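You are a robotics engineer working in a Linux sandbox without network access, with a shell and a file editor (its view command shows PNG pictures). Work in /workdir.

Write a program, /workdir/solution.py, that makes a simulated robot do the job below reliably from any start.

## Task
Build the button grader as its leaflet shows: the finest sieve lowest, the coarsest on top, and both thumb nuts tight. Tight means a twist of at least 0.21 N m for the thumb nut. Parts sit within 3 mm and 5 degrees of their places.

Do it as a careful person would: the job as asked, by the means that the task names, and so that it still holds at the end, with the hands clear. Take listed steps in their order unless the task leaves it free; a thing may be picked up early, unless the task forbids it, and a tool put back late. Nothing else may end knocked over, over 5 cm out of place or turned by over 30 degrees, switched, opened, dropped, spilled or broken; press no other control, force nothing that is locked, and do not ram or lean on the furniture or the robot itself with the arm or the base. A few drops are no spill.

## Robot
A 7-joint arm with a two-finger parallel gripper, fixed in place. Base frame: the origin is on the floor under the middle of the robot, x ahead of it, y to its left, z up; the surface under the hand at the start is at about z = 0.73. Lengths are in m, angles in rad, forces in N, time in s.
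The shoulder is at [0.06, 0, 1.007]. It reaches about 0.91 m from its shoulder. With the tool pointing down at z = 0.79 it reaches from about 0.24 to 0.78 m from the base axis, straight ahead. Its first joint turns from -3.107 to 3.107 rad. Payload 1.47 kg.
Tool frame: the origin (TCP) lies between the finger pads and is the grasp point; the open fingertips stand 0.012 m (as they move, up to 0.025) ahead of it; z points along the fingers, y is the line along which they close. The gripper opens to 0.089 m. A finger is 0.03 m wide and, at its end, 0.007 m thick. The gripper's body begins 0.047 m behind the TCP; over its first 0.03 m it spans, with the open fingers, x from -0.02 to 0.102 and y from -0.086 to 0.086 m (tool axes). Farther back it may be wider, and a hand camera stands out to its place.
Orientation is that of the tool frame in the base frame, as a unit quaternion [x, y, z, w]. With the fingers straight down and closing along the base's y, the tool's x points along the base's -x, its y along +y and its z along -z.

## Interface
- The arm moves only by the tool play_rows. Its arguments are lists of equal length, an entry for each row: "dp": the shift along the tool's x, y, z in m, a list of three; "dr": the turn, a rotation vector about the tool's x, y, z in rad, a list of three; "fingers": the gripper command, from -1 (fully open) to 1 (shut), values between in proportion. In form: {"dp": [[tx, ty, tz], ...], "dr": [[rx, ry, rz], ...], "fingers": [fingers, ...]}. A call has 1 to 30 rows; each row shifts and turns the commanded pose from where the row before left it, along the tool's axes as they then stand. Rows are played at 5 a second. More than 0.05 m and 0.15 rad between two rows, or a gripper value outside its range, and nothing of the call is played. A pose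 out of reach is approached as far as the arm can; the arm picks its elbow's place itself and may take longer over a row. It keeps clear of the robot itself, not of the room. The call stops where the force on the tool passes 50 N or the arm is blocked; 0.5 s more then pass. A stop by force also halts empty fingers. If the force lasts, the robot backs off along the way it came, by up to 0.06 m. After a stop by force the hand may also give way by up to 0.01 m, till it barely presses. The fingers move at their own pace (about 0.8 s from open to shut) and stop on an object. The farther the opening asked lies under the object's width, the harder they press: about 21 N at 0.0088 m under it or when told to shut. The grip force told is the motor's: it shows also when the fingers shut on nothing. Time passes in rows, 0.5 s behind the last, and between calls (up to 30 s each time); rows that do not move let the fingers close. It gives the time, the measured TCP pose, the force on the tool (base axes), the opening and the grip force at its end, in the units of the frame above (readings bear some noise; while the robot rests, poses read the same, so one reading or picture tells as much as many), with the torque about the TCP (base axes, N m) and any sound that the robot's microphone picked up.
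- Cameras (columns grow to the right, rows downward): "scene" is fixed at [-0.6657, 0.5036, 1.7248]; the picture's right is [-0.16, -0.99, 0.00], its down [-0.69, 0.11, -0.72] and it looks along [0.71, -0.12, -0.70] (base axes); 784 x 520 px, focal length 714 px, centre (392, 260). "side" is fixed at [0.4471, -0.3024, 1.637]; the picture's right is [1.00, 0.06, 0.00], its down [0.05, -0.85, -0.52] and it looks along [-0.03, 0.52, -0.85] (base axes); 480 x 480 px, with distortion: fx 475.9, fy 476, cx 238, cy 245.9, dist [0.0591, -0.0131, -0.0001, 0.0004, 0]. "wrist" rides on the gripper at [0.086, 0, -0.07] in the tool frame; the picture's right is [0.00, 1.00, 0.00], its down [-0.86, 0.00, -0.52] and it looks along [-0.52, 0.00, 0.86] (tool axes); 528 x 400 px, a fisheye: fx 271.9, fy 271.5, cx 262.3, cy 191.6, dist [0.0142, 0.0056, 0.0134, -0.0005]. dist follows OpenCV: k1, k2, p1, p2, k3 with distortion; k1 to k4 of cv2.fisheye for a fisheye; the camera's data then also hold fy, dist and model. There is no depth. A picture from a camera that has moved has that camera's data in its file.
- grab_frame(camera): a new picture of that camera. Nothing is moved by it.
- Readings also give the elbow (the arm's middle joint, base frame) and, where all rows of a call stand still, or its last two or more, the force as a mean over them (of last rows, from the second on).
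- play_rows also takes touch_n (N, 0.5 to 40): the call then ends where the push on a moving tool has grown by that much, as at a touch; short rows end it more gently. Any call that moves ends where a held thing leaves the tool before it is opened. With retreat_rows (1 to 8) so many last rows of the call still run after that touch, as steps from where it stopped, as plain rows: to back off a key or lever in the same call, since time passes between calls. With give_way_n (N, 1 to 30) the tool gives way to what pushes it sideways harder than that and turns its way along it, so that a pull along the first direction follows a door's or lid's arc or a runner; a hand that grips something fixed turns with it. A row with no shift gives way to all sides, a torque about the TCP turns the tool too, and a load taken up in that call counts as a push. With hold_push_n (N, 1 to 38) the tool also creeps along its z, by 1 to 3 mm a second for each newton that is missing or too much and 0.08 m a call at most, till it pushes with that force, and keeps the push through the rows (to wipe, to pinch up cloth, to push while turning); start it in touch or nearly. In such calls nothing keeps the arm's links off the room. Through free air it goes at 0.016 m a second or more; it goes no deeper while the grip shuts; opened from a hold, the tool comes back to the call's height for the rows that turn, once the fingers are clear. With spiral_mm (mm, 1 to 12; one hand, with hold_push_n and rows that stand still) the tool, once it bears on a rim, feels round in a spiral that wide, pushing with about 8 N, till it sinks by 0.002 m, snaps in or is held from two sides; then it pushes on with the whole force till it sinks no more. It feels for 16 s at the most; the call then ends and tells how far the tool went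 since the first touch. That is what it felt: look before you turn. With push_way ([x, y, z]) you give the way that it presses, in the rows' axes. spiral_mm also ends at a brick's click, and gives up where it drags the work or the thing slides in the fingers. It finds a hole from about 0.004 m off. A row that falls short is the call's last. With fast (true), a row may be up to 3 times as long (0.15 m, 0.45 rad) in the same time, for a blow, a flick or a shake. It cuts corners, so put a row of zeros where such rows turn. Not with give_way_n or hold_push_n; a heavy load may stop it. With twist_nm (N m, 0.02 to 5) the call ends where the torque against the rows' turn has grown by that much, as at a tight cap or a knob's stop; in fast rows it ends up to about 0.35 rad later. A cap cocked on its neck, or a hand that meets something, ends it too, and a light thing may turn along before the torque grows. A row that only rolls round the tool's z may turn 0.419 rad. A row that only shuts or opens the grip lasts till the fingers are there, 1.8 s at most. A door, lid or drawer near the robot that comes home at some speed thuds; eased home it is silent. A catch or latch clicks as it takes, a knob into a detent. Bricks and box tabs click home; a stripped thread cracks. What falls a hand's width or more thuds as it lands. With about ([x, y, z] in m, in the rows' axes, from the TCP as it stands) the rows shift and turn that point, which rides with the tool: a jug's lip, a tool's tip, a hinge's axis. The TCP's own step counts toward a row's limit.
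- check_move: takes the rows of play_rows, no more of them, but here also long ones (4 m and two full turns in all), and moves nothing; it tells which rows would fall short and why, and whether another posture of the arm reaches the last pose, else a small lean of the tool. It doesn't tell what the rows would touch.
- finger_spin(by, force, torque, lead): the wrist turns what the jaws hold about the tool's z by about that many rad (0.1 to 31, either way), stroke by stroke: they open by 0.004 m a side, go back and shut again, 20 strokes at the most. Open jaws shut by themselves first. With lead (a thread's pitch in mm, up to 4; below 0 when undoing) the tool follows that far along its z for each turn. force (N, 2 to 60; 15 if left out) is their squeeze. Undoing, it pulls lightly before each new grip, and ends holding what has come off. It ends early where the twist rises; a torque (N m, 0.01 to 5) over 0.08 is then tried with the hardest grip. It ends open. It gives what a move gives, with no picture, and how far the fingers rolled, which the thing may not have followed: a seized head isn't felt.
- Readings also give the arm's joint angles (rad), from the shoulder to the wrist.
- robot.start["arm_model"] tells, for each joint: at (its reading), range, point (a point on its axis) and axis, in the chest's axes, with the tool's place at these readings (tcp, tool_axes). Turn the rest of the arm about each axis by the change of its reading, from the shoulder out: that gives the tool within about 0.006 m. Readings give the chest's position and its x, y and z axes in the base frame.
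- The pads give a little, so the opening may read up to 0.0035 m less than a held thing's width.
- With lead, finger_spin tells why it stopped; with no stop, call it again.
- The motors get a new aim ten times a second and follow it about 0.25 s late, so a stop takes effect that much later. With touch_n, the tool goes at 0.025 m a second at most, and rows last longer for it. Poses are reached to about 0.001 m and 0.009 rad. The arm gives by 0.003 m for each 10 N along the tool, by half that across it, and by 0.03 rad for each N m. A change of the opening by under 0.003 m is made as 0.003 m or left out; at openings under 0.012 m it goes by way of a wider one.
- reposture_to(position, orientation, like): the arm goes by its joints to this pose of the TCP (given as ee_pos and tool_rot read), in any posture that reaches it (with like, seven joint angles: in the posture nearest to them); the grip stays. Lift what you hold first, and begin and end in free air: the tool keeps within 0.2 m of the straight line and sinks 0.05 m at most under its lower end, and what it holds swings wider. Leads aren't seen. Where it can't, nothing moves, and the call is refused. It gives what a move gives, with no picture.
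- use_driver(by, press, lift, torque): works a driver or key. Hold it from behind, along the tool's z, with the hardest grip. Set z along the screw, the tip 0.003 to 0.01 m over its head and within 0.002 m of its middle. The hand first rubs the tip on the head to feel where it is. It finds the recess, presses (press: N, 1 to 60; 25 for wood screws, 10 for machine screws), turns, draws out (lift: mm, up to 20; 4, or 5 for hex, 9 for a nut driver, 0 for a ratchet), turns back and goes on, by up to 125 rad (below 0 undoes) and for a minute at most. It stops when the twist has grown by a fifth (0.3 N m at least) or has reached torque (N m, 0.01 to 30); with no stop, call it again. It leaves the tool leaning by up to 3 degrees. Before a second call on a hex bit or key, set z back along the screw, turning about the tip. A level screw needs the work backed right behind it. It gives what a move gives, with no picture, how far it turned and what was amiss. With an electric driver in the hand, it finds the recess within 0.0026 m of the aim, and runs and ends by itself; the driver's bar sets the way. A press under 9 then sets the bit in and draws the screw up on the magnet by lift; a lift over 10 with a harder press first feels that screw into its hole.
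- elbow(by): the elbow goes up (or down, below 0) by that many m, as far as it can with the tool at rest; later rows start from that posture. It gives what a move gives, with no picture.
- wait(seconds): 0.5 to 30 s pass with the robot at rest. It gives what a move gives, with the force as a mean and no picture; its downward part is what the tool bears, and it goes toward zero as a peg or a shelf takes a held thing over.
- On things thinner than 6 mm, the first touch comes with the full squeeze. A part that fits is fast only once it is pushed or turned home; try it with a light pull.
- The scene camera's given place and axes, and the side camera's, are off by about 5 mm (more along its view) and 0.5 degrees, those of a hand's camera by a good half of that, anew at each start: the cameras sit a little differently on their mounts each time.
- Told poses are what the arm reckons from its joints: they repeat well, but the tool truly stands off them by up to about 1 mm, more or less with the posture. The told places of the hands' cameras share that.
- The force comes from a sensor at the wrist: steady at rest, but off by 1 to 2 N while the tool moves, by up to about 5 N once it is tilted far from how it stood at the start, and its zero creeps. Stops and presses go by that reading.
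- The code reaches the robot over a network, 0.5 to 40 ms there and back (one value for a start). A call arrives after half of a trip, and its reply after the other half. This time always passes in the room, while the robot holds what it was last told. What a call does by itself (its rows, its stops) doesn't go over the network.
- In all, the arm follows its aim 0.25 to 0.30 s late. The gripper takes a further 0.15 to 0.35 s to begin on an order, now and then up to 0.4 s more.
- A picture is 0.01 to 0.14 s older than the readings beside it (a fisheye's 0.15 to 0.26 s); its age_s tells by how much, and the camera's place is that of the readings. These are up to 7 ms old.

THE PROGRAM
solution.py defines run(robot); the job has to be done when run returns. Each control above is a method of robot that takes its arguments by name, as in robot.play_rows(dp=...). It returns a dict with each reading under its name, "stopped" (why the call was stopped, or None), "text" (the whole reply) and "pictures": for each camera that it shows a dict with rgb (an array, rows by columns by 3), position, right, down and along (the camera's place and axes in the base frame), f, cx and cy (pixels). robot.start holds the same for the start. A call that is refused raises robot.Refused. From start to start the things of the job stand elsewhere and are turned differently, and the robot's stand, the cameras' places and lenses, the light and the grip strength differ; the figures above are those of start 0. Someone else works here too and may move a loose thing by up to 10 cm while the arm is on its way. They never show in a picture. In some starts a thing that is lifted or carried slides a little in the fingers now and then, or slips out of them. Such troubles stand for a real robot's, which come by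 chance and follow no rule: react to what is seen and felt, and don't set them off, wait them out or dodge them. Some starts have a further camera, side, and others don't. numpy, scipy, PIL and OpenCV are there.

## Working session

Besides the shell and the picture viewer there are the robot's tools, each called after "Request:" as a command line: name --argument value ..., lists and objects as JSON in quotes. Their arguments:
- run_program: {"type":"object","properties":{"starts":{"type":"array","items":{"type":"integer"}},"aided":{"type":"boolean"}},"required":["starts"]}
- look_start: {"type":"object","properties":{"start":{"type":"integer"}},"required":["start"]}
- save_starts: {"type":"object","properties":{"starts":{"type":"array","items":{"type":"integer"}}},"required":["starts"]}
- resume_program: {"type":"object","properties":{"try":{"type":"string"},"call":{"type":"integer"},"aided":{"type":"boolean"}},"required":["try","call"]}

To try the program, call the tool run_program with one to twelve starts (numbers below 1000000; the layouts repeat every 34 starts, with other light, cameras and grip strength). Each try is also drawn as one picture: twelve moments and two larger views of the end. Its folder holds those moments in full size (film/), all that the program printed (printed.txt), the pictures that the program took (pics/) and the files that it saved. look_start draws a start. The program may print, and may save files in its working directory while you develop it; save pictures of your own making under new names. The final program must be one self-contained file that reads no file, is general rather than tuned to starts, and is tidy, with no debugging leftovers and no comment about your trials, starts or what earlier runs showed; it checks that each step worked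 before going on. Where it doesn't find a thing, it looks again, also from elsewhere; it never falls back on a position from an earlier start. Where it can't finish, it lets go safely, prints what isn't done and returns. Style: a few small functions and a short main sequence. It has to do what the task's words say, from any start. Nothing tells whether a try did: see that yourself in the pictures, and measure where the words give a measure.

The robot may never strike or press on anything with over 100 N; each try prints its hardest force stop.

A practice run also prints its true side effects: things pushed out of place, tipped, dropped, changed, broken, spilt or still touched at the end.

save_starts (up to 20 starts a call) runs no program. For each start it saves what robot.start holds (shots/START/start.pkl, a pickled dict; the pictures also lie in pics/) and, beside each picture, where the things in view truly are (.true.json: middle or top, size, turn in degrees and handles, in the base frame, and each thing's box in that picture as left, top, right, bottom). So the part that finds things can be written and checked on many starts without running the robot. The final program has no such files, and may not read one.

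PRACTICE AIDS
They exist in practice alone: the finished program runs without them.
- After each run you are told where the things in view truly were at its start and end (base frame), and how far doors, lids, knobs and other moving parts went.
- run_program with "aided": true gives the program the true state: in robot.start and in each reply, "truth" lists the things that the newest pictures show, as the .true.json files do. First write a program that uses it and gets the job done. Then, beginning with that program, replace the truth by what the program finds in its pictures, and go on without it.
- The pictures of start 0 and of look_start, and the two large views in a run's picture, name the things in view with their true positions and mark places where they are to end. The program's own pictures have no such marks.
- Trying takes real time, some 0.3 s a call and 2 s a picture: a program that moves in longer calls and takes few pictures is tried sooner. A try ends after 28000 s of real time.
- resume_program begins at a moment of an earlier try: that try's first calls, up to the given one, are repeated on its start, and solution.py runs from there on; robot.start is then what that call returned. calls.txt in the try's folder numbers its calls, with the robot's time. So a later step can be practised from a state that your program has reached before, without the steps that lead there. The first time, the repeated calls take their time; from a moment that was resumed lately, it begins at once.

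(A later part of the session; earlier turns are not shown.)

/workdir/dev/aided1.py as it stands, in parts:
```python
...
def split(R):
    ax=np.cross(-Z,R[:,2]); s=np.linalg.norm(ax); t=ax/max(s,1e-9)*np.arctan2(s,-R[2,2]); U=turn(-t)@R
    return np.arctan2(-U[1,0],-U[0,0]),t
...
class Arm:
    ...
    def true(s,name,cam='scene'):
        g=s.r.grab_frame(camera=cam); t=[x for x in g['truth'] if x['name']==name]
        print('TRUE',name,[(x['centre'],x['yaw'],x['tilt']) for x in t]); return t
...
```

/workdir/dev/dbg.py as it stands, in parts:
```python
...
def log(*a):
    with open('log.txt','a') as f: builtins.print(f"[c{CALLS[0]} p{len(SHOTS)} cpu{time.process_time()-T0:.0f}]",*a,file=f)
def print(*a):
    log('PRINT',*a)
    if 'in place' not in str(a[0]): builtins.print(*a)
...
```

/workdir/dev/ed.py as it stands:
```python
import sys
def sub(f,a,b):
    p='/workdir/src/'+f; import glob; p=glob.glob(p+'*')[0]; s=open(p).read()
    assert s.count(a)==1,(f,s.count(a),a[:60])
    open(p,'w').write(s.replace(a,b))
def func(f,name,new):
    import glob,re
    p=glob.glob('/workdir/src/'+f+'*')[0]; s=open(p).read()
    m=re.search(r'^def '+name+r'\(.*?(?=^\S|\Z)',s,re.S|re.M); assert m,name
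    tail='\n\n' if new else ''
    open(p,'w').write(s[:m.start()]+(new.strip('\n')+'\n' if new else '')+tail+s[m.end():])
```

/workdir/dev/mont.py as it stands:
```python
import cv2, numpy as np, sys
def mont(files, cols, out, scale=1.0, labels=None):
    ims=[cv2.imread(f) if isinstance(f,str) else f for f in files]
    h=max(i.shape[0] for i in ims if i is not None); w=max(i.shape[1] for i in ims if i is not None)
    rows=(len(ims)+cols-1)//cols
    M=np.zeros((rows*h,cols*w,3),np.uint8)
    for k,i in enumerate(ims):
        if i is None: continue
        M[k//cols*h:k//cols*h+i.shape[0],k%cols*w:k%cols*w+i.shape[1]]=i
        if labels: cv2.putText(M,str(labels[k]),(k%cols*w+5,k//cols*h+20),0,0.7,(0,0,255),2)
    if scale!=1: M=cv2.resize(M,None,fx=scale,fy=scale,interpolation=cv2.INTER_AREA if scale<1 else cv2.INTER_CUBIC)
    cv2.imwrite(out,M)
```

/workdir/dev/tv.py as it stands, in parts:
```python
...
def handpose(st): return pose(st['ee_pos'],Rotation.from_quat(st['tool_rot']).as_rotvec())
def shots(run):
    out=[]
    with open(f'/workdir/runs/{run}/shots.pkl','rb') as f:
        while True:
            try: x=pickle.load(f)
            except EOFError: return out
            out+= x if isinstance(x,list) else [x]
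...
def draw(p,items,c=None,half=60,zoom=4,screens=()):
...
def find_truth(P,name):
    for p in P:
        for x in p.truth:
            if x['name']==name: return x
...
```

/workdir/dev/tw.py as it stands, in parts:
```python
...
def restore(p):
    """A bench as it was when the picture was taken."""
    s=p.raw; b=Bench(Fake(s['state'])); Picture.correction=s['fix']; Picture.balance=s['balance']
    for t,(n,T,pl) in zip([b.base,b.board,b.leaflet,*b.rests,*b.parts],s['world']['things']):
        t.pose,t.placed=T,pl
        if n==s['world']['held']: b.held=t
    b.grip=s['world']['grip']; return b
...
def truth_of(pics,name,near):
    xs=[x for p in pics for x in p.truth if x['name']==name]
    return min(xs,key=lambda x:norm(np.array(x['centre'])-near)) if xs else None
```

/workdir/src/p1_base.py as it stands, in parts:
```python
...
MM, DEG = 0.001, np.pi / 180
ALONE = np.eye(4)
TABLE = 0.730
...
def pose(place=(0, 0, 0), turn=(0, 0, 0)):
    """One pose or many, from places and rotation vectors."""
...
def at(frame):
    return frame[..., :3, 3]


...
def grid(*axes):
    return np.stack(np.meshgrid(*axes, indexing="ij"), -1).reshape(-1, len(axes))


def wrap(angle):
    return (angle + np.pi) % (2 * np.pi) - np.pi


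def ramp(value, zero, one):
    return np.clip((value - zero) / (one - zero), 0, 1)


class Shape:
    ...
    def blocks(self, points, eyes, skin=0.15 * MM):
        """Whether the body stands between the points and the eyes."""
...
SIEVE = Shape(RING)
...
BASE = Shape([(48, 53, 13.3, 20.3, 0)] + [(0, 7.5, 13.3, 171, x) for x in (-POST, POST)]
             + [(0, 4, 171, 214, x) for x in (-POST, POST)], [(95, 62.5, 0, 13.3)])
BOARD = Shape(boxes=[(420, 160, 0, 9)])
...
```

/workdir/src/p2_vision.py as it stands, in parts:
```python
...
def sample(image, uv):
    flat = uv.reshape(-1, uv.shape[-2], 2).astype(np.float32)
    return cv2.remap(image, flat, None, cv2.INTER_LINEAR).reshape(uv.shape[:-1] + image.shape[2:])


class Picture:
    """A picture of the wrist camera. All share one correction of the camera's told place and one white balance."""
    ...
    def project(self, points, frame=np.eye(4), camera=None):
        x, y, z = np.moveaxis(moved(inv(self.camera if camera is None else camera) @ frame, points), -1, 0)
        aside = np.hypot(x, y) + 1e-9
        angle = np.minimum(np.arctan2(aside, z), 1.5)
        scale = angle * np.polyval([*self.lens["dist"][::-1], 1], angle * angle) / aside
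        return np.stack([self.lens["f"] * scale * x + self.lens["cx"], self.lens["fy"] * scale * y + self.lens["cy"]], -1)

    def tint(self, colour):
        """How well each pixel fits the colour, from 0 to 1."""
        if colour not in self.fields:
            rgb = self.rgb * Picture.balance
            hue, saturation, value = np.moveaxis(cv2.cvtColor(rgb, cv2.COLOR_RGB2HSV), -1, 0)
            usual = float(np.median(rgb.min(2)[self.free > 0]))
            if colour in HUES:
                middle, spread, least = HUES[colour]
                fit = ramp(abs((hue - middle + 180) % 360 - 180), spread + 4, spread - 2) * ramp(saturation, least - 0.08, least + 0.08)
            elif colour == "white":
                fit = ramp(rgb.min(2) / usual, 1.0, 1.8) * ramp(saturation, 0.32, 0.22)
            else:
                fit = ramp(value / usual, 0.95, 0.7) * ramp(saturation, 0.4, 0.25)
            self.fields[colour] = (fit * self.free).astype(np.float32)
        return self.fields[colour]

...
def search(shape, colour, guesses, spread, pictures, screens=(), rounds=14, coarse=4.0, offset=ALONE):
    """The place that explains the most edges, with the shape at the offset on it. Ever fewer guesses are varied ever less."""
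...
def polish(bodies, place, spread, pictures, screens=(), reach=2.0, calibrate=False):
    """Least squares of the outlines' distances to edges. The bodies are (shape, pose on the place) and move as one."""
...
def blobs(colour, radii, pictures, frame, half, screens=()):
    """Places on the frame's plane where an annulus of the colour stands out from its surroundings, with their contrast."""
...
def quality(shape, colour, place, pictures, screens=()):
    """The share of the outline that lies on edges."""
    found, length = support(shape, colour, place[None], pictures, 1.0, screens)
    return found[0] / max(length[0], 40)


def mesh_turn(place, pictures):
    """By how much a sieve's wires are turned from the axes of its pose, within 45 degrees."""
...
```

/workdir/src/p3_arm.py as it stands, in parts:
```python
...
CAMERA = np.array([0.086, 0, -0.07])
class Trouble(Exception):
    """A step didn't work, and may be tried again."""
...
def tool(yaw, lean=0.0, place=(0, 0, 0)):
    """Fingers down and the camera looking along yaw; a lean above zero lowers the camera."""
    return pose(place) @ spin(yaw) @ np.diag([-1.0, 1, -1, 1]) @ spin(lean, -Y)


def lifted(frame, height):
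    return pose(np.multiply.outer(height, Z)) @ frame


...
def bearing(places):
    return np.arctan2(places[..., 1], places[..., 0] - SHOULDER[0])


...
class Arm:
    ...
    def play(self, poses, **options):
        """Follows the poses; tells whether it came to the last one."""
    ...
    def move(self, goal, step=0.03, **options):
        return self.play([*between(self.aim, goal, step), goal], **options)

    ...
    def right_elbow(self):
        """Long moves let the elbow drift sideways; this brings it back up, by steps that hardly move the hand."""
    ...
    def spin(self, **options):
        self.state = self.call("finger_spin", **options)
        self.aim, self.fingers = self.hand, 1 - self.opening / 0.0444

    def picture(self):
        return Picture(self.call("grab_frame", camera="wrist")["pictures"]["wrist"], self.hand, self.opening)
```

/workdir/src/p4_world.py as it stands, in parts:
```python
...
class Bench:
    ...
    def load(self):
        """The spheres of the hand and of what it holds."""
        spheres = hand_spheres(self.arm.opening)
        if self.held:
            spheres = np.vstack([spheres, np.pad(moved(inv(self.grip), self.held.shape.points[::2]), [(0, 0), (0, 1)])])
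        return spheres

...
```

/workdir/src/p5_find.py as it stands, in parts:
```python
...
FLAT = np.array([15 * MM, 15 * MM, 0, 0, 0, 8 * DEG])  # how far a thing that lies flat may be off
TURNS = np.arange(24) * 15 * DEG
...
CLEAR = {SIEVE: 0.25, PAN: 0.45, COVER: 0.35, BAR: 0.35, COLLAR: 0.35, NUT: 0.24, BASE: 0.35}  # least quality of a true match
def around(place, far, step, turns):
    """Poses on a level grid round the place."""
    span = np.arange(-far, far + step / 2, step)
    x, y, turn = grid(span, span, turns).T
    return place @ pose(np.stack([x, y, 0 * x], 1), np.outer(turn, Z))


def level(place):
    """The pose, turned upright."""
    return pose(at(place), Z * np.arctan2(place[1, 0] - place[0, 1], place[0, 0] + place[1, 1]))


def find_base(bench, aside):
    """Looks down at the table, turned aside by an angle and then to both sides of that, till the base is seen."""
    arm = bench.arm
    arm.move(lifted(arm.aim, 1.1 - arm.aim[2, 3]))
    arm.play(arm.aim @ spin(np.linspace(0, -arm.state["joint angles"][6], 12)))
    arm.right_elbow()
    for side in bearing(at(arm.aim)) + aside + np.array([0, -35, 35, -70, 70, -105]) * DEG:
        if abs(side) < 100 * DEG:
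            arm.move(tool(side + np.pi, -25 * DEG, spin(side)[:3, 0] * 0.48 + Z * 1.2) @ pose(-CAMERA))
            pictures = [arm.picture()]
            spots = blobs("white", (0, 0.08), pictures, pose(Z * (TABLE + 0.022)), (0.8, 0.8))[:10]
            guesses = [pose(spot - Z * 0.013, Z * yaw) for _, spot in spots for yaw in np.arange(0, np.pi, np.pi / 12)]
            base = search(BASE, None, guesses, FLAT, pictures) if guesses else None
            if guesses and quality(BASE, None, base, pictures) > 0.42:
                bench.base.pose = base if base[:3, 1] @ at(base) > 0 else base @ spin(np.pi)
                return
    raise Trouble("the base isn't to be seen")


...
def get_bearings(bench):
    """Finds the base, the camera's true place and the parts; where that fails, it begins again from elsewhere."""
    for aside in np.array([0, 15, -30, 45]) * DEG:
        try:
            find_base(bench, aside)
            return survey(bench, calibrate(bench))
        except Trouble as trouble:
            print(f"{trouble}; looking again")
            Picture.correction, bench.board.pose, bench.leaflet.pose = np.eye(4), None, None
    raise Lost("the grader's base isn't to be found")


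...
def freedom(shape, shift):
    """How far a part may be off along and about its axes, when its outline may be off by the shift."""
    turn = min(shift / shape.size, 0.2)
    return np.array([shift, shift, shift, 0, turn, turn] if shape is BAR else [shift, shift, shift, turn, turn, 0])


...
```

```bash
cd /workdir/dev; python - <<'E'
from ed import *
sub('p2','''            elif colour == "white":
''','''            elif colour == "light":
                fit = ramp(rgb.min(2) / usual, 0.4, 2.2)
            elif colour == "white":
''')
E
cat > u4.py <<'E'
from tw import *
def test(pics,T):
    Picture.correction=np.eye(4); Picture.balance=np.ones(3,np.float32)
    spots=blobs("light",(0,0.075),pics,pose(Z*(TABLE+.022)),(.8,.8))
    rank=[(k,round(float(c),2)) for k,(c,s) in enumerate(spots) if norm((s-at(T))[:2])<.04]
    spots=spots[:12]
    g=[pose(s-Z*.013,Z*y) for _,s in spots for y in np.arange(0,np.pi,np.pi/12)]
    if not g: return 'none'
    F=search(BASE,None,g,FLAT,pics)
    g2=[x for x in g if norm((at(x)-at(T))[:2])>.12]
    W=search(BASE,None,g2,FLAT,pics) if g2 else None
    return f"rank {rank} of {len(spots)} off {norm((at(F)-at(T))[:2])/MM:.0f} q {quality(BASE,None,F,pics):.2f} wrong q {quality(BASE,None,W,pics) if g2 else 0:.2f}"
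def TT(P):
    x=find_truth(P,'grader base'); return pose(np.array(x['centre'])*[1,1,0]+Z*.739,Z*x['yaw']*DEG)
P=load('031_start131'); T=TT(P)
for a,b in [(0,1),(0,2),(2,4),(4,5),(1,3)]: print(a,b,test([P[a],P[b]],T),flush=True)
for r in sorted(glob.glob('../runs/026*')+glob.glob('../runs/031*')):
    r=r.split('/')[-1]
    if '131' in r: continue
    P=load(r)[:9]; T=TT(P); print(r,test([P[0],[p for p in P if p.tag=='overview'][0]],T),flush=True)
E
python u4.py
```

```text
0 1 rank [(5, 0.12)] of 8 off 7 q 0.54 wrong q 0.29
0 2 rank [(2, 0.15)] of 9 off 6 q 0.51 wrong q 0.32
2 4 rank [(3, 0.15)] of 7 off 5 q 0.47 wrong q 0.22
4 5 rank [(2, 0.12)] of 5 off 7 q 0.49 wrong q 0.17
1 3 rank [] of 7 off 1049 q 0.28 wrong q 0.28
026_start105 rank [(3, 0.11)] of 7 off 4 q 0.54 wrong q 0.26
026_start106 rank [(2, 0.14)] of 5 off 1 q 0.54 wrong q 0.25
026_start111 rank [(2, 0.15)] of 6 off 5 q 0.49 wrong q 0.28
026_start116 rank [(4, 0.14)] of 7 off 5 q 0.61 wrong q 0.28
026_start123 rank [(1, 0.18)] of 2 off 1 q 0.40 wrong q 0.21
026_start124 rank [(1, 0.14)] of 5 off 3 q 0.49 wrong q 0.28
026_start134 rank [(2, 0.16)] of 5 off 4 q 0.51 wrong q 0.32
026_start60 rank [(3, 0.13)] of 6 off 1 q 0.55 wrong q 0.29
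031_start112 rank [(3, 0.13)] of 6 off 5 q 0.49 wrong q 0.26
031_start117 rank [(1, 0.13)] of 4 off 3 q 0.55 wrong q 0.28
031_start125 rank [(4, 0.15)] of 6 off 1 q 0.56 wrong q 0.22
031_start127 rank [(4, 0.16)] of 7 off 4 q 0.50 wrong q 0.27
031_start129 rank [(2, 0.15)] of 7 off 6 q 0.45 wrong q 0.23
031_start130 rank [(6, 0.14)] of 9 off 4 q 0.48 wrong q 0.19
031_start132 rank [(4, 0.14)] of 7 off 2 q 0.45 wrong q 0.21
031_start135 rank [(2, 0.15)] of 6 off 3 q 0.54 wrong q 0.22
031_start94 rank [(2, 0.16)] of 6 off 4 q 0.46 wrong q 0.29
```

```bash
cd /workdir/dev; python - <<'E'
from ed import *
sub('p2','''                fit = ramp(rgb.min(2) / usual, 0.4, 2.2)
''','''                fit = np.log1p(rgb.min(2)) / np.log(2) / 8
''')
E
cat > u5.py <<'E'
from tw import *
import os
for name,f in [('log',lambda m,u:2*np.log1p(m)),('lin',lambda m,u:2*m/u),('clip',lambda m,u:2*np.log(np.clip(m/u,.7,2.5)/.7))]:
  for rad in (.06,.075):
    res=[]
    for d in sorted(map(int,os.listdir('../shots'))):
        st=pickle.load(open(f'../shots/{d}/start.pkl','rb'))
        p=Picture(st['pictures']['wrist'],handpose(st),st['width'])
        tr=json.load(open(f'../shots/{d}/pics/000_scene.true.json')); tr=tr if isinstance(tr,list) else tr['things']
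        x=[x for x in tr if x['name']=='grader base']
        if not x: continue
        x=x[0]; T=pose(np.array(x['centre'])*[1,1,0]+Z*.739,Z*x['yaw']*DEG)
        uv=p.project(grid(np.arange(-.09,.09,.01),np.arange(-.055,.06,.01),[0.013]),T)[None]
        if (sample(p.free,uv)[0]>.5).mean()<.97: continue
        m=p.rgb.min(2); p.fields['light']=(f(m,np.median(m[p.free>0]))*p.free).astype(np.float32)
        spots=blobs("light",(0,rad),[p],pose(Z*(TABLE+.022)),(.8,.8))
        r=[(k,c,norm((s-at(T))[:2])) for k,(c,s) in enumerate(spots) if norm((s-at(T))[:2])<.045]
        res.append((d,*(r[0] if r else (99,0,0)),len(spots)))
    R=np.array(res); print(name,rad,'n',len(R),'missed',R[R[:,1]==99,0],'ranks',np.sort(R[:,1])[-6:],'contrast',np.sort(R[:,2])[:6],'off',np.sort(R[:,3])[-4:]/MM,'spots',R[:,4].max())
E
python u5.py
```

```text
log 0.06 n 81 missed [     3.     10.     13.     18.    223.    252.    255.    271. 500011. 777777.] ranks [99. 99. 99. 99. 99. 99.] contrast [0. 0. 0. 0. 0. 0.] off [40.31 40.97 41.21 42.79] spots 16.0
log 0.075 n 81 missed [ 18. 223.] ranks [ 5.  5.  6.  6. 99. 99.] contrast [0.   0.   0.17 0.26 0.27 0.27] off [32.68 34.73 35.36 39.37] spots 12.0
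lin 0.06 n 81 missed [     3.     10.     18.    223.    252.    255.    271. 500011. 777777.] ranks [99. 99. 99. 99. 99. 99.] contrast [0. 0. 0. 0. 0. 0.] off [41.07 41.21 42.57 44.2 ] spots 18.0
lin 0.075 n 81 missed [223.] ranks [ 4.  4.  4.  4.  5. 99.] contrast [0.   0.2  0.34 0.35 0.39 0.4 ] off [30.63 32.33 32.6  43.3 ] spots 12.0
clip 0.06 n 81 missed [     3.     10.     13.     18.    223.    252.    255.    271. 500011. 777777.] ranks [99. 99. 99. 99. 99. 99.] contrast [0. 0. 0. 0. 0. 0.] off [40.31 40.97 41.21 42.79] spots 17.0
clip 0.075 n 81 missed [ 18. 223.] ranks [ 5.  5.  5.  7. 99. 99.] contrast [0.   0.   0.17 0.26 0.27 0.28] off [32.33 34.73 35.36 41.31] spots 13.0
```

```bash
cd /workdir/dev; python - <<'E'
import cv2,numpy as np
from mont import mont
mont([f'../shots/{d}/pics/000_wrist.png' for d in (223,18,255,225,230,224)],3,'a.png',labels=[223,18,255,225,230,224])
E
```

```text
(no output)
```

View /workdir/dev/a.png

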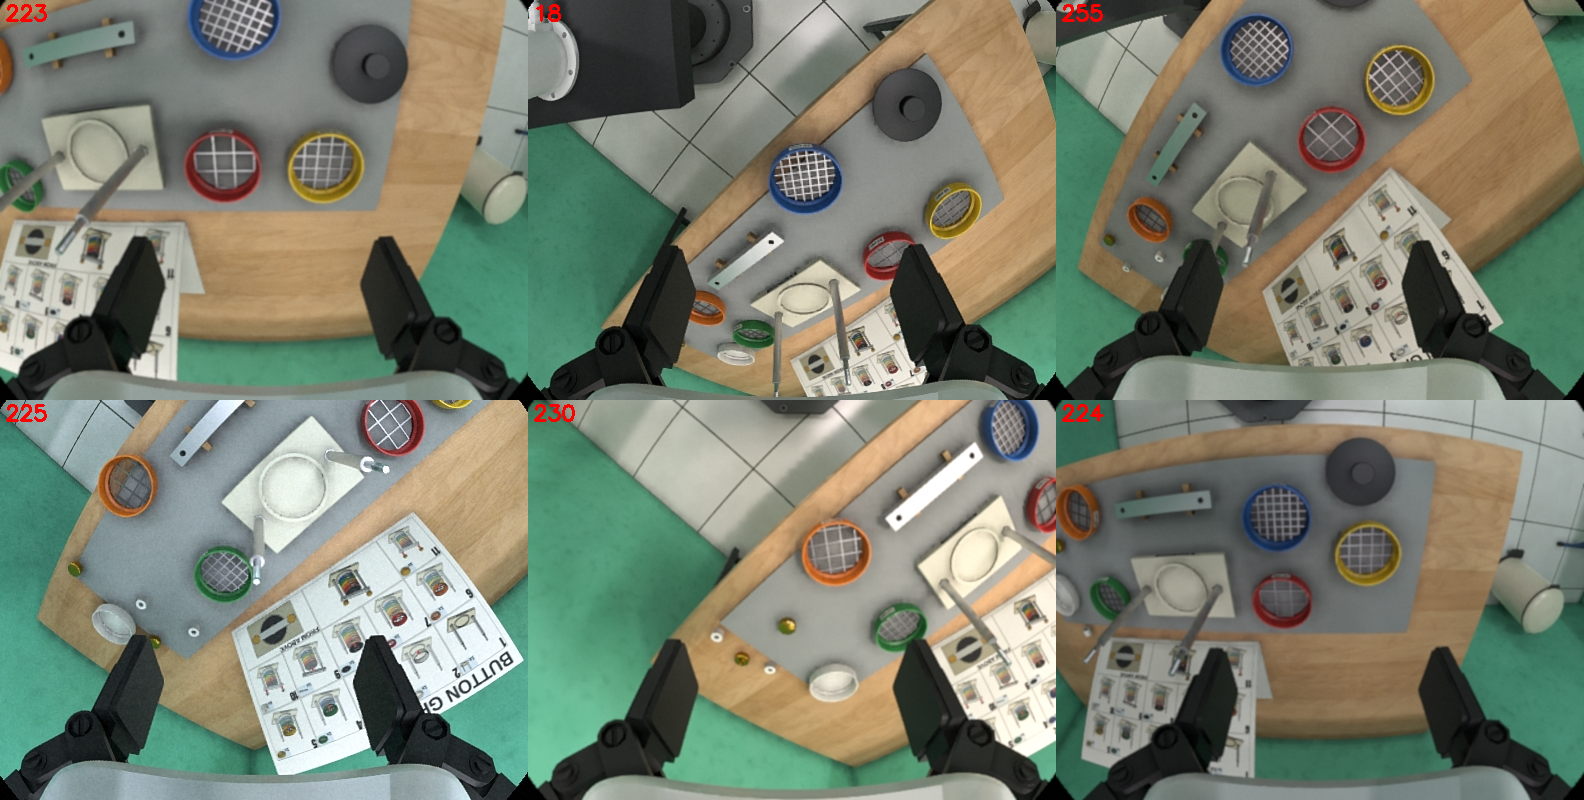

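```bash
cd /workdir/dev; cat > u6.py <<'E'
from tw import *
def test(pics,T,side):
    Picture.correction=np.eye(4); Picture.balance=np.ones(3,np.float32); t=time.time()
    g=around(pose(spin(side)[:3,0]*.55+Z*.739),0.42,0.018,TURNS[:12]); r=norm(at(g)[:,:2],axis=1); g=g[(r>.35)&(r<.8)]
    F=search(BASE,None,g,FLAT,pics,coarse=8.0 if len(sys.argv)>1 else 4.0)
    return f"n {len(g)} t {time.time()-t:.0f} off {norm((at(F)-at(T))[:2])/MM:.0f} q {quality(BASE,None,F,pics):.2f}"
def TT(P):
    x=find_truth(P,'grader base'); return pose(np.array(x['centre'])*[1,1,0]+Z*.739,Z*x['yaw']*DEG)
P=load('031_start131'); T=TT(P)
for a,b in [(0,2),(2,4),(4,5)]: print(a,b,test([P[a],P[b]],T,(bearing(at(P[a].camera))+bearing(at(P[b].camera)))/2),flush=True)
for r in sorted(glob.glob('../runs/026*'))[:5]:
    r=r.split('/')[-1]
    P=load(r)[:9]; T=TT(P); print(r,test([P[0],[p for p in P if p.tag=='overview'][0]],T,bearing(at(P[0].camera))),flush=True)
E
python u6.py > u6a.txt & python u6.py 8 > u6b.txt; wait; cat u6a.txt u6b.txt
```

```text
0 2 n 16236 t 9 off 6 q 0.51
2 4 n 16452 t 8 off 5 q 0.47
4 5 n 16140 t 8 off 6 q 0.50
026_start105 n 16380 t 7 off 4 q 0.54
026_start106 n 16104 t 9 off 1 q 0.54
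026_start111 n 16272 t 9 off 5 q 0.49
026_start116 n 16428 t 9 off 5 q 0.61
026_start123 n 16152 t 9 off 3 q 0.40
0 2 n 16236 t 8 off 6 q 0.51
2 4 n 16452 t 9 off 5 q 0.47
4 5 n 16140 t 8 off 6 q 0.50
026_start105 n 16380 t 9 off 3 q 0.54
026_start106 n 16104 t 8 off 1 q 0.54
026_start111 n 16272 t 8 off 5 q 0.49
026_start116 n 16428 t 8 off 5 q 0.61
026_start123 n 16152 t 9 off 1 q 0.40
```

```bash
cd /workdir/dev; python - <<'E'
from ed import *
sub('p2','''            elif colour == "light":
                fit = np.log1p(rgb.min(2)) / np.log(2) / 8
''','')
func('p5','find_base','''
def find_base(bench, side):
    """Seeks the base by its edges, in two pictures of the table at that side of the robot."""
    arm, pictures = bench.arm, []
    arm.move(lifted(arm.aim, 1.1 - arm.aim[2, 3]))
    arm.play(arm.aim @ spin(np.linspace(0, -arm.state["joint angles"][6], 12)))
    arm.right_elbow()
    for yaw in side - 12 * DEG, side + 12 * DEG:
        arm.move(spin(yaw) @ tool(np.pi, -25 * DEG, [0.48, 0, 1.2]) @ pose(-CAMERA))
        pictures.append(arm.picture())
    guesses = around(spin(side) @ pose([0.55, 0, TABLE + BOARD.boxes[0, 3]]), 0.42, 0.017, TURNS[:12])
    base = search(BASE, None, guesses[abs(norm(at(guesses)[:, :2], axis=1) - 0.57) < 0.23], FLAT, pictures)
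    if quality(BASE, None, base, pictures) < CLEAR[BASE]:
        raise Trouble("the base isn't to be seen")
    bench.base.pose = base if base[:3, 1] @ at(base) > 0 else base @ spin(np.pi)
''')
sub('p5','''    for aside in np.array([0, 15, -30, 45]) * DEG:
        try:
            find_base(bench, aside)
''','''    for side in np.clip(bearing(at(bench.arm.aim)), -1, 1), *np.array([45, 0, -45, 25, -25, 75, -75]) * DEG:
        try:
            find_base(bench, side)
''')
E
cat > u7.py <<'E'
from tw import *
import os
res=[]
for d in sorted(map(int,os.listdir('../shots')))[int(sys.argv[1])::2]:
    st=pickle.load(open(f'../shots/{d}/start.pkl','rb'))
    p=Picture(st['pictures']['wrist'],handpose(st),st['width'])
    tr=json.load(open(f'../shots/{d}/pics/000_scene.true.json')); tr=tr if isinstance(tr,list) else tr['things']
    x=[x for x in tr if x['name']=='grader base']
    if not x: continue
    x=x[0]; T=pose(np.array(x['centre'])*[1,1,0]+Z*.739,Z*x['yaw']*DEG)
    uv=p.project(grid(np.arange(-.09,.09,.01),np.arange(-.055,.06,.01),[0.013]),T)[None]
    if (sample(p.free,uv)[0]>.5).mean()<.97: continue
    side=np.clip(bearing(at(p.hand)),-1,1)
    g=around(spin(side)@pose([.55,0,.739]),.42,.017,TURNS[:12])
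    F=search(BASE,None,g[abs(norm(at(g)[:,:2],axis=1)-.57)<.23],FLAT,[p])
    res.append((d,round(norm((at(F)-at(T))[:2])/MM),round(float(quality(BASE,None,F,[p])),2),round((bearing(at(T))-side)/DEG)))
print(res)
E
python u7.py 0 > u6a.txt & python u7.py 1 > u6b.txt; wait; cat u6a.txt u6b.txt
```

```text
[(0, 2, 0.61, 12), (10, 4, 0.62, -45), (12, 7, 0.62, 20), (14, 5, 0.66, 12), (18, 10, 0.65, -18), (20, 1, 0.58, -17), (22, 2, 0.58, 15), (56, 1, 0.65, 42), (202, 6, 0.58, 18), (204, 1, 0.55, -8), (208, 5, 0.57, -13), (210, 4, 0.55, -8), (212, 1, 0.67, 14), (214, 1, 0.64, 18), (216, 4, 0.5, -19), (218, 3, 0.6, -12), (222, 5, 0.62, -7), (224, 8, 0.53, -35), (226, 1, 0.57, -7), (230, 8, 0.63, 37), (232, 8, 0.63, 12), (236, 8, 0.65, 19), (240, 2, 0.58, -10), (244, 3, 0.65, 12), (250, 3, 0.59, -18), (252, 7, 0.53, -19), (254, 5, 0.54, -5), (256, 2, 0.71, 23), (258, 3, 0.53, 30), (260, 1, 0.66, 11), (262, 5, 0.58, -18), (264, 2, 0.68, 14), (266, 6, 0.67, 37), (274, 5, 0.69, 13), (276, 3, 0.64, 5), (777777, 7, 0.61, -8)]
[(1, 4, 0.61, 28), (3, 1, 0.57, -19), (5, 3, 0.56, -42), (9, 2, 0.63, -8), (13, 4, 0.62, 1), (17, 2, 0.67, 42), (21, 2, 0.6, -8), (23, 4, 0.58, -3), (25, 4, 0.5, -18), (27, 2, 0.6, -8), (29, 4, 0.58, -19), (31, 2, 0.52, -13), (33, 2, 0.62, -1), (207, 4, 0.6, 7), (209, 1, 0.59, 8), (211, 5, 0.64, -13), (213, 1, 0.71, -8), (215, 1, 0.64, -3), (217, 1, 0.65, 1), (219, 5, 0.63, 39), (221, 6, 0.58, -14), (223, 6, 0.54, -30), (225, 4, 0.72, 5), (227, 5, 0.6, 24), (229, 2, 0.54, -13), (231, 5, 0.7, 32), (233, 4, 0.7, 29), (235, 2, 0.56, -13), (237, 3, 0.6, 12), (241, 5, 0.69, 26), (243, 5, 0.55, -12), (245, 5, 0.66, 32), (247, 8, 0.63, 38), (249, 4, 0.67, 30), (253, 4, 0.6, -8), (255, 4, 0.59, -23), (259, 4, 0.66, 29), (263, 3, 0.64, 20), (265, 3, 0.52, 3), (269, 3,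 0.65, 15), (271, 5, 0.57, -18), (277, 2, 0.51, -41), (279, 4, 0.67, 20), (500011, 3, 0.58, -13), (999999, 3, 0.64, -1)]
```

```bash
cd /workdir/dev; grep -v "find_grader\|recover\|     q " ../runs/031_start135/log.txt | sed 's/  */ /g; s/\[ /[/g' | cut -c1-190 | awk '/catch pan: in place/{f=1} f' | head -50; for r in 125 132; do echo == $r; grep "red sieve" ../runs/031_start$r/log.txt | sed 's/  */ /g; s/\[ /[/g' | cut -c1-200; done
```

```text
[c59 p16 cpu30] PRINT catch pan: in place
[c65 p18 cpu32] label_turn None
[c68 p19 cpu32] label_turn None
[c69 p19 cpu32] repo stop: None pos [353.4 438.4 870.8] F [0. -0.4 -0.4] Mz 0.000 w 18.9 t 125.1 
[c72 p20 cpu32] label_turn 3.141592653589793
[c72 p20 cpu32] examine blue sieve at [277.3 413.3 753. ] tilt 0.0 yaw -154.0 | err [-0.7 -0.7 0. ] ttilt 0 tyaw -154.0
[c79 p21 cpu33] play 5 stop: None pos [247.3 448.7 775.7] F [0.4 0.2 -0.1] Mz 0.000 w 24.8 t 137.4 
[c80 p21 cpu33] close_on blue sieve at [278.3 414. 754.8] tilt 0.1 yaw -154.1 | err [0.3 0. 1.8] ttilt 0 tyaw -154.0 part-in-hand [-0. 47.3 21.3] lean 0.0 w 5.3 hand lean 0
[c82 p22 cpu33] measure_grip blue sieve at [277.6 413.4 793.5] tilt 0.4 yaw -151.9 | err [-0.4 -0.6 0.5] ttilt 0 tyaw -153.0 part-in-hand [-0.4 47. 22. ] lean 0.5 w 5.3
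[c84 p22 cpu33] play stop: row 7: the held thing left the tool pos [330. 357. 815.9] F [0.7 0.2 -0.2] Mz -0.010 w 0.0 t 144.2 
[c84 p22 cpu33] PRINT blue sieve: stopped in row 7: the held thing left the tool; the commanded pose is now the measured one
[c96 p25 cpu54] survey 
 blue sieve at [344.1 377.2 768.5] tilt 20.8 yaw 2.2 | err [-0.9 1.2 1.5] ttilt 20 tyaw -112.0
 green sieve at [678.3 275.9 753.8] tilt 1.2 yaw 0.0 | err [-0.7 -0.1 0.8] ttilt 0 tyaw -45.0
 yellow sieve at [322.8 631.5 766.8] tilt 12.0 yaw -0.1 | err [0.8 -1.5 13.8] ttilt 0 tyaw -45.0
 orange sieve at [542.3 152.6 753.6] tilt 0.7 yaw -0.3 | err [-0.7 -0.4 0.6] ttilt 0 tyaw -24.0
 red sieve at [415.7 537.9 753.1] tilt 2.9 yaw 0.0 | err [-1.3 0.9 0.1] ttilt 0 tyaw -45.0
 cover at [171.7 504. 754.4] tilt 1.4 yaw -0.2 | err [-0.3 1. 1.4] ttilt 0 tyaw -36.0
 clamp bar None
 right collar at [729.7 -3.2 750. ] tilt 0.0 yaw 0.0 | err [-1.3 -0.2 3. ] ttilt 0 tyaw 99.0
 left collar at [609.6 78.2 750. ] tilt 0.0 yaw 0.0 | err [-0.4 -2.8 3. ] ttilt 0 tyaw -149.0
 right thumb nut at [726.3 95.8 750. ] tilt 0.0 yaw 0.0 | err [0.3 0.8 1. ] ttilt 0 tyaw 116.0
 left thumb nut at [761.7 247.8 750. ] tilt 0.0 yaw 0.0 | err [-0.3 1.8 1. ] ttilt 0 tyaw -132.0
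[c97 p25 cpu54] repo stop: None pos [700. 137.4 1034.4] F [0.1 0.1 -0.2] Mz 0.020 w 18.9 t 179.7 
[c101 p26 cpu54] repo stop: None pos [266.5 327.4 887.4] F [0.4 -0.1 -0.2] Mz 0.000 w 18.9 t 186.0 
[c104 p27 cpu56] label_turn None
[c107 p28 cpu56] label_turn None
[c110 p29 cpu56] label_turn None
[c113 p30 cpu56] label_turn None
[c116 p31 cpu56] label_turn None
[c116 p31 cpu56] examine blue sieve at [345.1 375.7 767. ] tilt 19.8 yaw 160.0 | err [0.1 -0.3 -0. ] ttilt 20 tyaw -112.0
[c123 p32 cpu56] play 5 stop: None pos [374.2 341.3 807. ] F [0.3 -0.3 -0.3] Mz 0.010 w 24.8 t 221.7 
[c124 p32 cpu56] close_on blue sieve at [344.5 377.2 782.6] tilt 1.8 yaw 159.8 | err [-0.5 1.2 15.6] ttilt 20 tyaw -112.0 part-in-hand [0.2 -47.3 22.8] lean 0.0 w 5.6 hand lean 2
[c126 p33 cpu57] measure_grip blue sieve at [344.9 378.3 821.5] tilt 3.2 yaw 159.9 | err [-1.1 0.3 0.5] ttilt 3 tyaw -113.0 part-in-hand [0.4 -47.6 23.6] lean 2.8 w 5.6
[c129 p34 cpu57] measure_grip blue sieve at [441.4 300. 810.7] tilt 0.3 yaw 74.8 | err [-0.6 -0. 0.7] ttilt 1 tyaw 162.0 part-in-hand [0.6 -47.3 23.6] lean 2.9 w 5.6
[c132 p35 cpu58] measure_grip blue sieve at [531.6 389.9 810.4] tilt 0.2 yaw 74.9 | err [-0.4 -0.1 0.4] ttilt 1 tyaw 163.0 part-in-hand [-0.1 -47.3 24.1] lean 3.0 w 5.6
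[c138 p35 cpu58] play 3 stop: row 6: TOUCH pos [496.4 357. 814.5] F [0.4 0. 0.1] Mz 0.010 w 5.6 t 241.4 
[c138 p35 cpu58] lower 
[c142 p36 cpu60] confirm blue sieve True off [0. 0.6 0.3 0.8 -0.5 119.5] at [530.5 389.5 790.3] tilt 0.8 yaw 74.9 | err [-0.5 0.5 0.3] ttilt 0 tyaw 163.0
[c142 p36 cpu60] PRINT blue sieve: in place
[c149 p38 cpu61] label_turn None
[c152 p39 cpu61] label_turn None
[c155 p40 cpu61] label_turn None
[c158 p41 cpu61] label_turn None
[c161 p42 cpu62] label_turn 3.141592653589793
[c161 p42 cpu62] examine green sieve at [678.2 276. 753. ] tilt 0.0 yaw -44.9 | err [-0.8 0. 0. ] ttilt 0 tyaw -45.0
[c168 p43 cpu62] play 5 stop: None pos [645.2 242.1 774.5] F [0.8 0.2 -0.5] Mz 0.010 w 24.8 t 291.2 
[c169 p43 cpu62] close_on green sieve at [678.6 275.5 753.4] tilt 0.4 yaw -45.0 | err [-0.4 -0.5 0.4] ttilt 0 tyaw -45.0 part-in-hand [0. -47.3 21.1] lean 0.0 w 5.6 hand lean 0
[c171 p44 cpu63] measure_grip green sieve at [678.5 275.7 794.9] tilt 0.9 yaw -44.9 | err [-0.5 -0.3 1.9] ttilt 0 tyaw -45.0 part-in-hand [-0.4 -47.6 19.5] lean 0.5 w 5.6
[c174 p45 cpu63] measure_grip green sieve at [441.8 301.1 829.9] tilt 0.3 yaw -45.0 | err [-0.2 0.1 0.9] ttilt 1 tyaw -45.0 part-in-hand [-0.6 -47.6 20.1] lean 0.6 w 5.6
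== 125
 red sieve at [275.1 608.1 752.2] tilt 1.1 yaw -0.4 | err [-0.9 0.1 -0.8] ttilt 0 tyaw -45.0
[c252 p65 cpu57] examine red sieve at [275.4 607.6 753. ] tilt 0.0 yaw -44.9 | err [-0.6 -0.4 0. ] ttilt 0 tyaw -45.0
[c260 p66 cpu58] close_on red sieve at [274.6 607.3 753.7] tilt 0.3 yaw -44.8 | err [-1.4 -0.7 0.7] ttilt 0 tyaw -45.0 part-in-hand [0.2 -47.3 22. ] lean 0.0 w 5.5 hand lean 0
[c262 p67 cpu58] measure_grip red sieve at [273.1 606.4 792.2] tilt 0.2 yaw -43.7 | err [-0.9 -0.6 0.2] ttilt 0 tyaw -43.0 part-in-hand [-1.4 -48.8 22.6] lean 0.4 w 5.5
[c265 p68 cpu59] measure_grip red sieve at [300.4 370.1 894.6] tilt 0.9 yaw -49.1 | err [-1.6 -0.9 0.6] ttilt 1 tyaw -44.0 part-in-hand [-1.3 -48.5 22.3] lean 0.3 w 5.5
[c268 p69 cpu61] measure_grip red sieve at [386.7 459.6 894.2] tilt 0.8 yaw -44.3 | err [-1.3 -0.4 0.2] ttilt 1 tyaw -40.0 part-in-hand [-1.2 -48.5 23.1] lean 0.4 w 5.5
[c278 p70 cpu63] confirm red sieve True off [-0.6 0. -0.2 0.1 -0.2 -0. ] at [387.1 459.6 873.8] tilt 0.2 yaw -44.9 | err [-0.9 -0.4 -0.2] ttilt 0 tyaw -40.0
[c278 p70 cpu63] PRINT red sieve: in place
== 132
 red sieve at [453. 502.5 753.7] tilt 0.5 yaw 0.1 | err [0. 0.5 0.7] ttilt 0 tyaw -45.0
[c313 p74 cpu72] examine red sieve at [452.6 502.5 753. ] tilt 0.0 yaw -44.8 | err [-0.4 0.5 0. ] ttilt 0 tyaw -45.0
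[c321 p75 cpu72] close_on red sieve at [451.7 501.8 753.5] tilt 0.2 yaw -44.5 | err [-1.3 -0.2 0.5] ttilt 0 tyaw -45.0 part-in-hand [-0.6 -47.3 21.2] lean 0.0 w 5.3 hand lean 0
[c323 p76 cpu73] measure_grip red sieve at [452.1 501.7 793.5] tilt 0.2 yaw -45.0 | err [-0.9 -0.3 1.5] ttilt 0 tyaw -45.0 part-in-hand [-0.5 -47.2 20.8] lean 0.2 w 5.3
[c326 p77 cpu73] measure_grip red sieve at [476.7 265.7 892.6] tilt 0.2 yaw -47.7 | err [-0.3 -0.3 1.6] ttilt 0 tyaw -45.0 part-in-hand [-0.5 -47.7 20.5] lean 0.2 w 5.3
[c329 p78 cpu75] measure_grip red sieve at [566.4 353.1 895.2] tilt 0.2 yaw -44.5 | err [-0.6 0.1 1.2] ttilt 0 tyaw -42.0 part-in-hand [-0.3 -47.4 20.6] lean 0.1 w 5.3
[c339 p79 cpu77] confirm red sieve True off [-0.5 0.3 1.6 0.4 -0. 0.3] at [564.9 354.7 875.6] tilt 0.4 yaw -44.1 | err [-0.1 0.7 1.6] ttilt 0 tyaw -41.0
[c339 p79 cpu77] PRINT red sieve: in place
```

```bash
cd /workdir/dev; cat > u8.py <<'E'
from tw import *
ims=[]
for r,ks in [('031_start125',(66,67,68,69)),('031_start132',(75,76,77,78))]:
    P=load(r)
    for k in ks:
        p=P[k]; b=restore(p); x=truth_of([p],'red sieve',at(p.hand))
        T=pose(x['centre'],Z*x['yaw']*DEG)
        span=np.arange(-50,50,.3)*MM; uv=p.project(grid(span,span,[-.012]),T).reshape(len(span),len(span),2)
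        ims.append(np.clip(sample(p.rgb,uv)[:,:,::-1]*1.2,0,255).astype(np.uint8)); print(r,k,p.tag,mesh_turn(T,[p])/DEG)
mont(ims,4,'a.png')
P=load('031_start135'); ims=[]
for k in range(25,31):
    p=P[k]; b=restore(p); x=truth_of(P[25:31],'blue sieve',at(p.hand)); ims.append(draw(p,[],x['centre'],90,2))
mont(ims,3,'b.png')
E
python u8.py
```

```text
031_start125 66 pick -0.49999999999999434
031_start125 67 put_on 1.0000000000000013
031_start125 68 put_on 0.0
031_start125 69 confirm -0.49999999999999434
031_start132 75 pick 0.0
031_start132 76 put_on -2.0000000000000027
031_start132 77 put_on 0.0
031_start132 78 confirm -0.49999999999999434
```

View /workdir/dev/a.png

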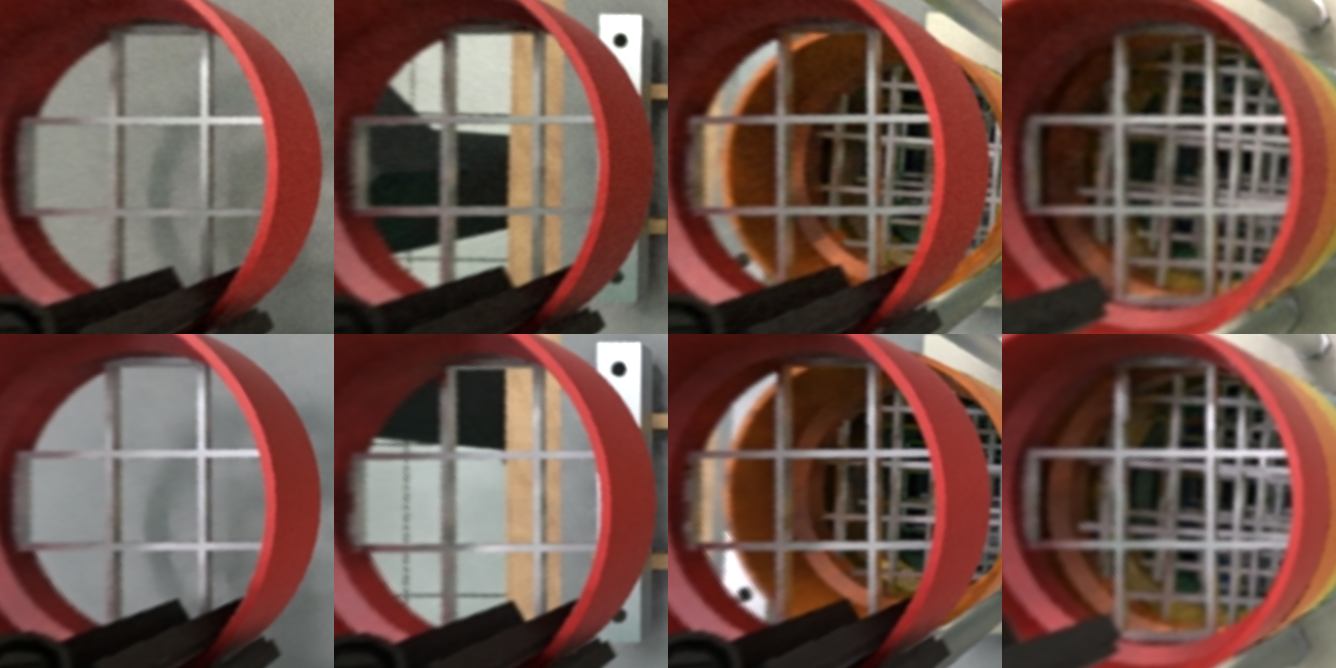

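View /workdir/dev/b.png

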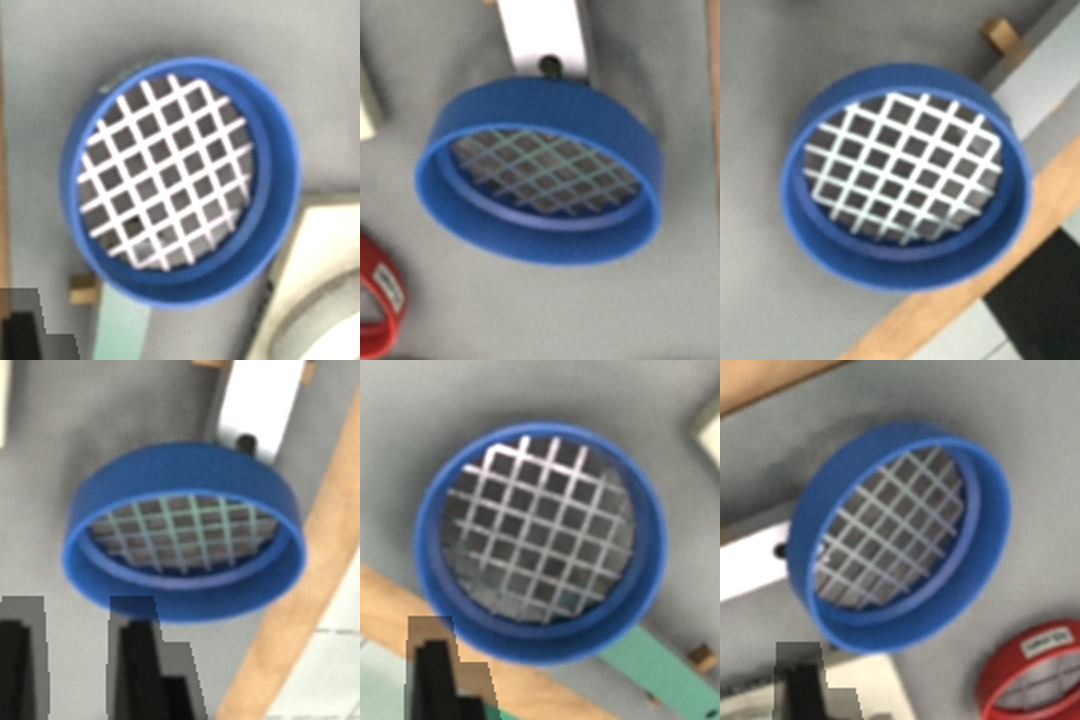

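```bash
cd /workdir/dev; cat > u9.py <<'E'
from tw import *
data=[]
for r in sorted(glob.glob('../runs/026*')+glob.glob('../runs/031*')+glob.glob('../runs/022*')):
    r=r.split('/')[-1]; S=shots(r)
    for k,s in enumerate(S[:-1]):
        if s['tag'] not in('pick','put_on','confirm','close_on') or 'world' not in s: continue
        w=s['world']; nxt=S[k+1]['world']
        name=w['held'] or [n for n,T,pl in w['things'][5:] if not pl][0]
        if 'sieve' not in name: continue
        p=Picture(s['pictures']['wrist'],handpose(s['state']),s['state']['width'])
        x=[x for x in s.get('truth',[]) if x['name']==name]
        if not x or x[0].get('tilt',0)>4: continue
        x=x[0]; Picture.correction=s['fix']
        T=pose(x['centre'],Z*x['yaw']*DEG)
        T=polish([(SIEVE,ALONE)],T,freedom(SIEVE,2*MM),[p],reach=3.0); T=T@spin(x['yaw']*DEG-np.arctan2(level(T)[1,0],level(T)[0,0]))
        span=np.arange(-38,38,.5)*MM; pts=grid(span,span,[-12*MM]); uv=p.project(pts,T).reshape(len(span),len(span),2)
        seen=(norm(pts[:,:2],axis=1)<38*MM)&~SIEVE.blocks(pts,at(inv(T)@p.camera))
        data.append((r,k,s['tag'],name,norm((at(T)-w['things'][0][1][:3,3])[:2])<.1,sample(p.rgb,uv),sample(p.free,uv),seen))
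pickle.dump(data,open('mesh.pkl','wb')); print(len(data))
E
python u9.py; cat > u10.py <<'E'
from tw import *
data=pickle.load(open('mesh.pkl','rb'))
span=np.arange(-38,38,.5)*MM; pts=grid(span,span,[-12*MM]); angles=np.arange(0,180,.5)*DEG
def est(w,seen,prod):
    strips=(np.stack([np.cos(angles),np.sin(angles)],1)@pts[seen,:2].T/.0007+60).astype(int); v=w.ravel()[seen]
    e=np.array([(np.bincount(s,v)**2).sum() for s in strips]).reshape(2,-1)
    out=[]
    for e in e.sum(0),e.prod(0):
        out.append(wrap(4*angles[np.argmax(sum(np.roll(e,s) for s in range(-3,4)))])/4/DEG)
    return out
def hp(g): return np.clip(g-cv2.GaussianBlur(g,(0,0),4),-25,25)
K=cv2.getStructuringElement(cv2.MORPH_ELLIPSE,(11,11))
def th(g): 
    w=np.minimum(cv2.morphologyEx(g,cv2.MORPH_TOPHAT,K),25); return w-cv2.GaussianBlur(w,(0,0),4)
def med(g): return np.clip(g-cv2.medianBlur(g.astype(np.uint8),15),-20,20)
res=collections.defaultdict(list)
for r,k,tag,name,over,rgb,free,seen in data:
    g=rgb.mean(2)
    for n,f in [('hp',hp),('th',th),('med',med)]:
        a,b=est(f(g)*free,seen,0); key=(tag,bool(over))
        res[key,n,'sum'].append(a); res[key,n,'prod'].append(b)
for k in sorted(res):
    v=np.array(res[k]); print(k,len(v),'sd %.2f'%v.std(),np.sort(abs(v))[-5:])
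E
python u10.py
```

```text
542
(('close_on', False), 'hp', 'prod') 122 sd 0.41 [0.5 0.5 0.5 0.5 3.5]
(('close_on', False), 'hp', 'sum') 122 sd 0.41 [0.5 0.5 0.5 0.5 3.5]
(('close_on', False), 'med', 'prod') 122 sd 0.41 [0.5 0.5 0.5 0.5 3.5]
(('close_on', False), 'med', 'sum') 122 sd 0.41 [0.5 0.5 0.5 0.5 3.5]
(('close_on', False), 'th', 'prod') 122 sd 0.41 [0.5 0.5 0.5 0.5 3.5]
(('close_on', False), 'th', 'sum') 122 sd 0.41 [0.5 0.5 0.5 0.5 3.5]
(('confirm', True), 'hp', 'prod') 100 sd 0.38 [0.5 0.5 0.5 1.  1. ]
(('confirm', True), 'hp', 'sum') 100 sd 0.39 [0.5 0.5 1.  1.  1. ]
(('confirm', True), 'med', 'prod') 100 sd 0.39 [0.5 0.5 0.5 1.  1. ]
(('confirm', True), 'med', 'sum') 100 sd 0.39 [0.5 0.5 0.5 1.  1. ]
(('confirm', True), 'th', 'prod') 100 sd 0.41 [0.5 0.5 1.  1.  1. ]
(('confirm', True), 'th', 'sum') 100 sd 0.41 [0.5 0.5 1.  1.  1. ]
(('pick', False), 'hp', 'prod') 120 sd 0.87 [2. 2. 2. 3. 3.]
(('pick', False), 'hp', 'sum') 120 sd 0.70 [1.5 1.5 1.5 1.5 3. ]
(('pick', False), 'med', 'prod') 120 sd 0.97 [2.  2.  2.5 3.  3.5]
(('pick', False), 'med', 'sum') 120 sd 0.78 [1.5 1.5 1.5 1.5 3.5]
(('pick', False), 'th', 'prod') 120 sd 0.62 [1.5 1.5 1.5 2.5 3. ]
(('pick', False), 'th', 'sum') 120 sd 0.59 [1.5 1.5 1.5 1.5 3. ]
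(('put_on', False), 'hp', 'prod') 100 sd 1.11 [3.  3.  3.5 3.5 4. ]
(('put_on', False), 'hp', 'sum') 100 sd 0.92 [1.5 2.5 3.  3.  4. ]
(('put_on', False), 'med', 'prod') 100 sd 1.02 [2.5 2.5 3.  3.  3. ]
(('put_on', False), 'med', 'sum') 100 sd 0.78 [1.5 1.5 1.5 2.  2. ]
(('put_on', False), 'th', 'prod') 100 sd 0.75 [1.5 1.5 1.5 2.5 3. ]
(('put_on', False), 'th', 'sum') 100 sd 0.73 [1.5 1.5 2.  2.  3. ]
(('put_on', True), 'hp', 'prod') 100 sd 0.63 [1.5 1.5 1.5 1.5 3. ]
(('put_on', True), 'hp', 'sum') 100 sd 0.55 [1.  1.5 1.5 1.5 1.5]
(('put_on', True), 'med', 'prod') 100 sd 0.62 [1.5 1.5 1.5 2.  2.5]
(('put_on', True), 'med', 'sum') 100 sd 0.60 [1.5 1.5 1.5 1.5 2. ]
(('put_on', True), 'th', 'prod') 100 sd 0.57 [1.5 1.5 1.5 1.5 1.5]
(('put_on', True), 'th', 'sum') 100 sd 0.53 [1.  1.  1.  1.5 1.5]
```

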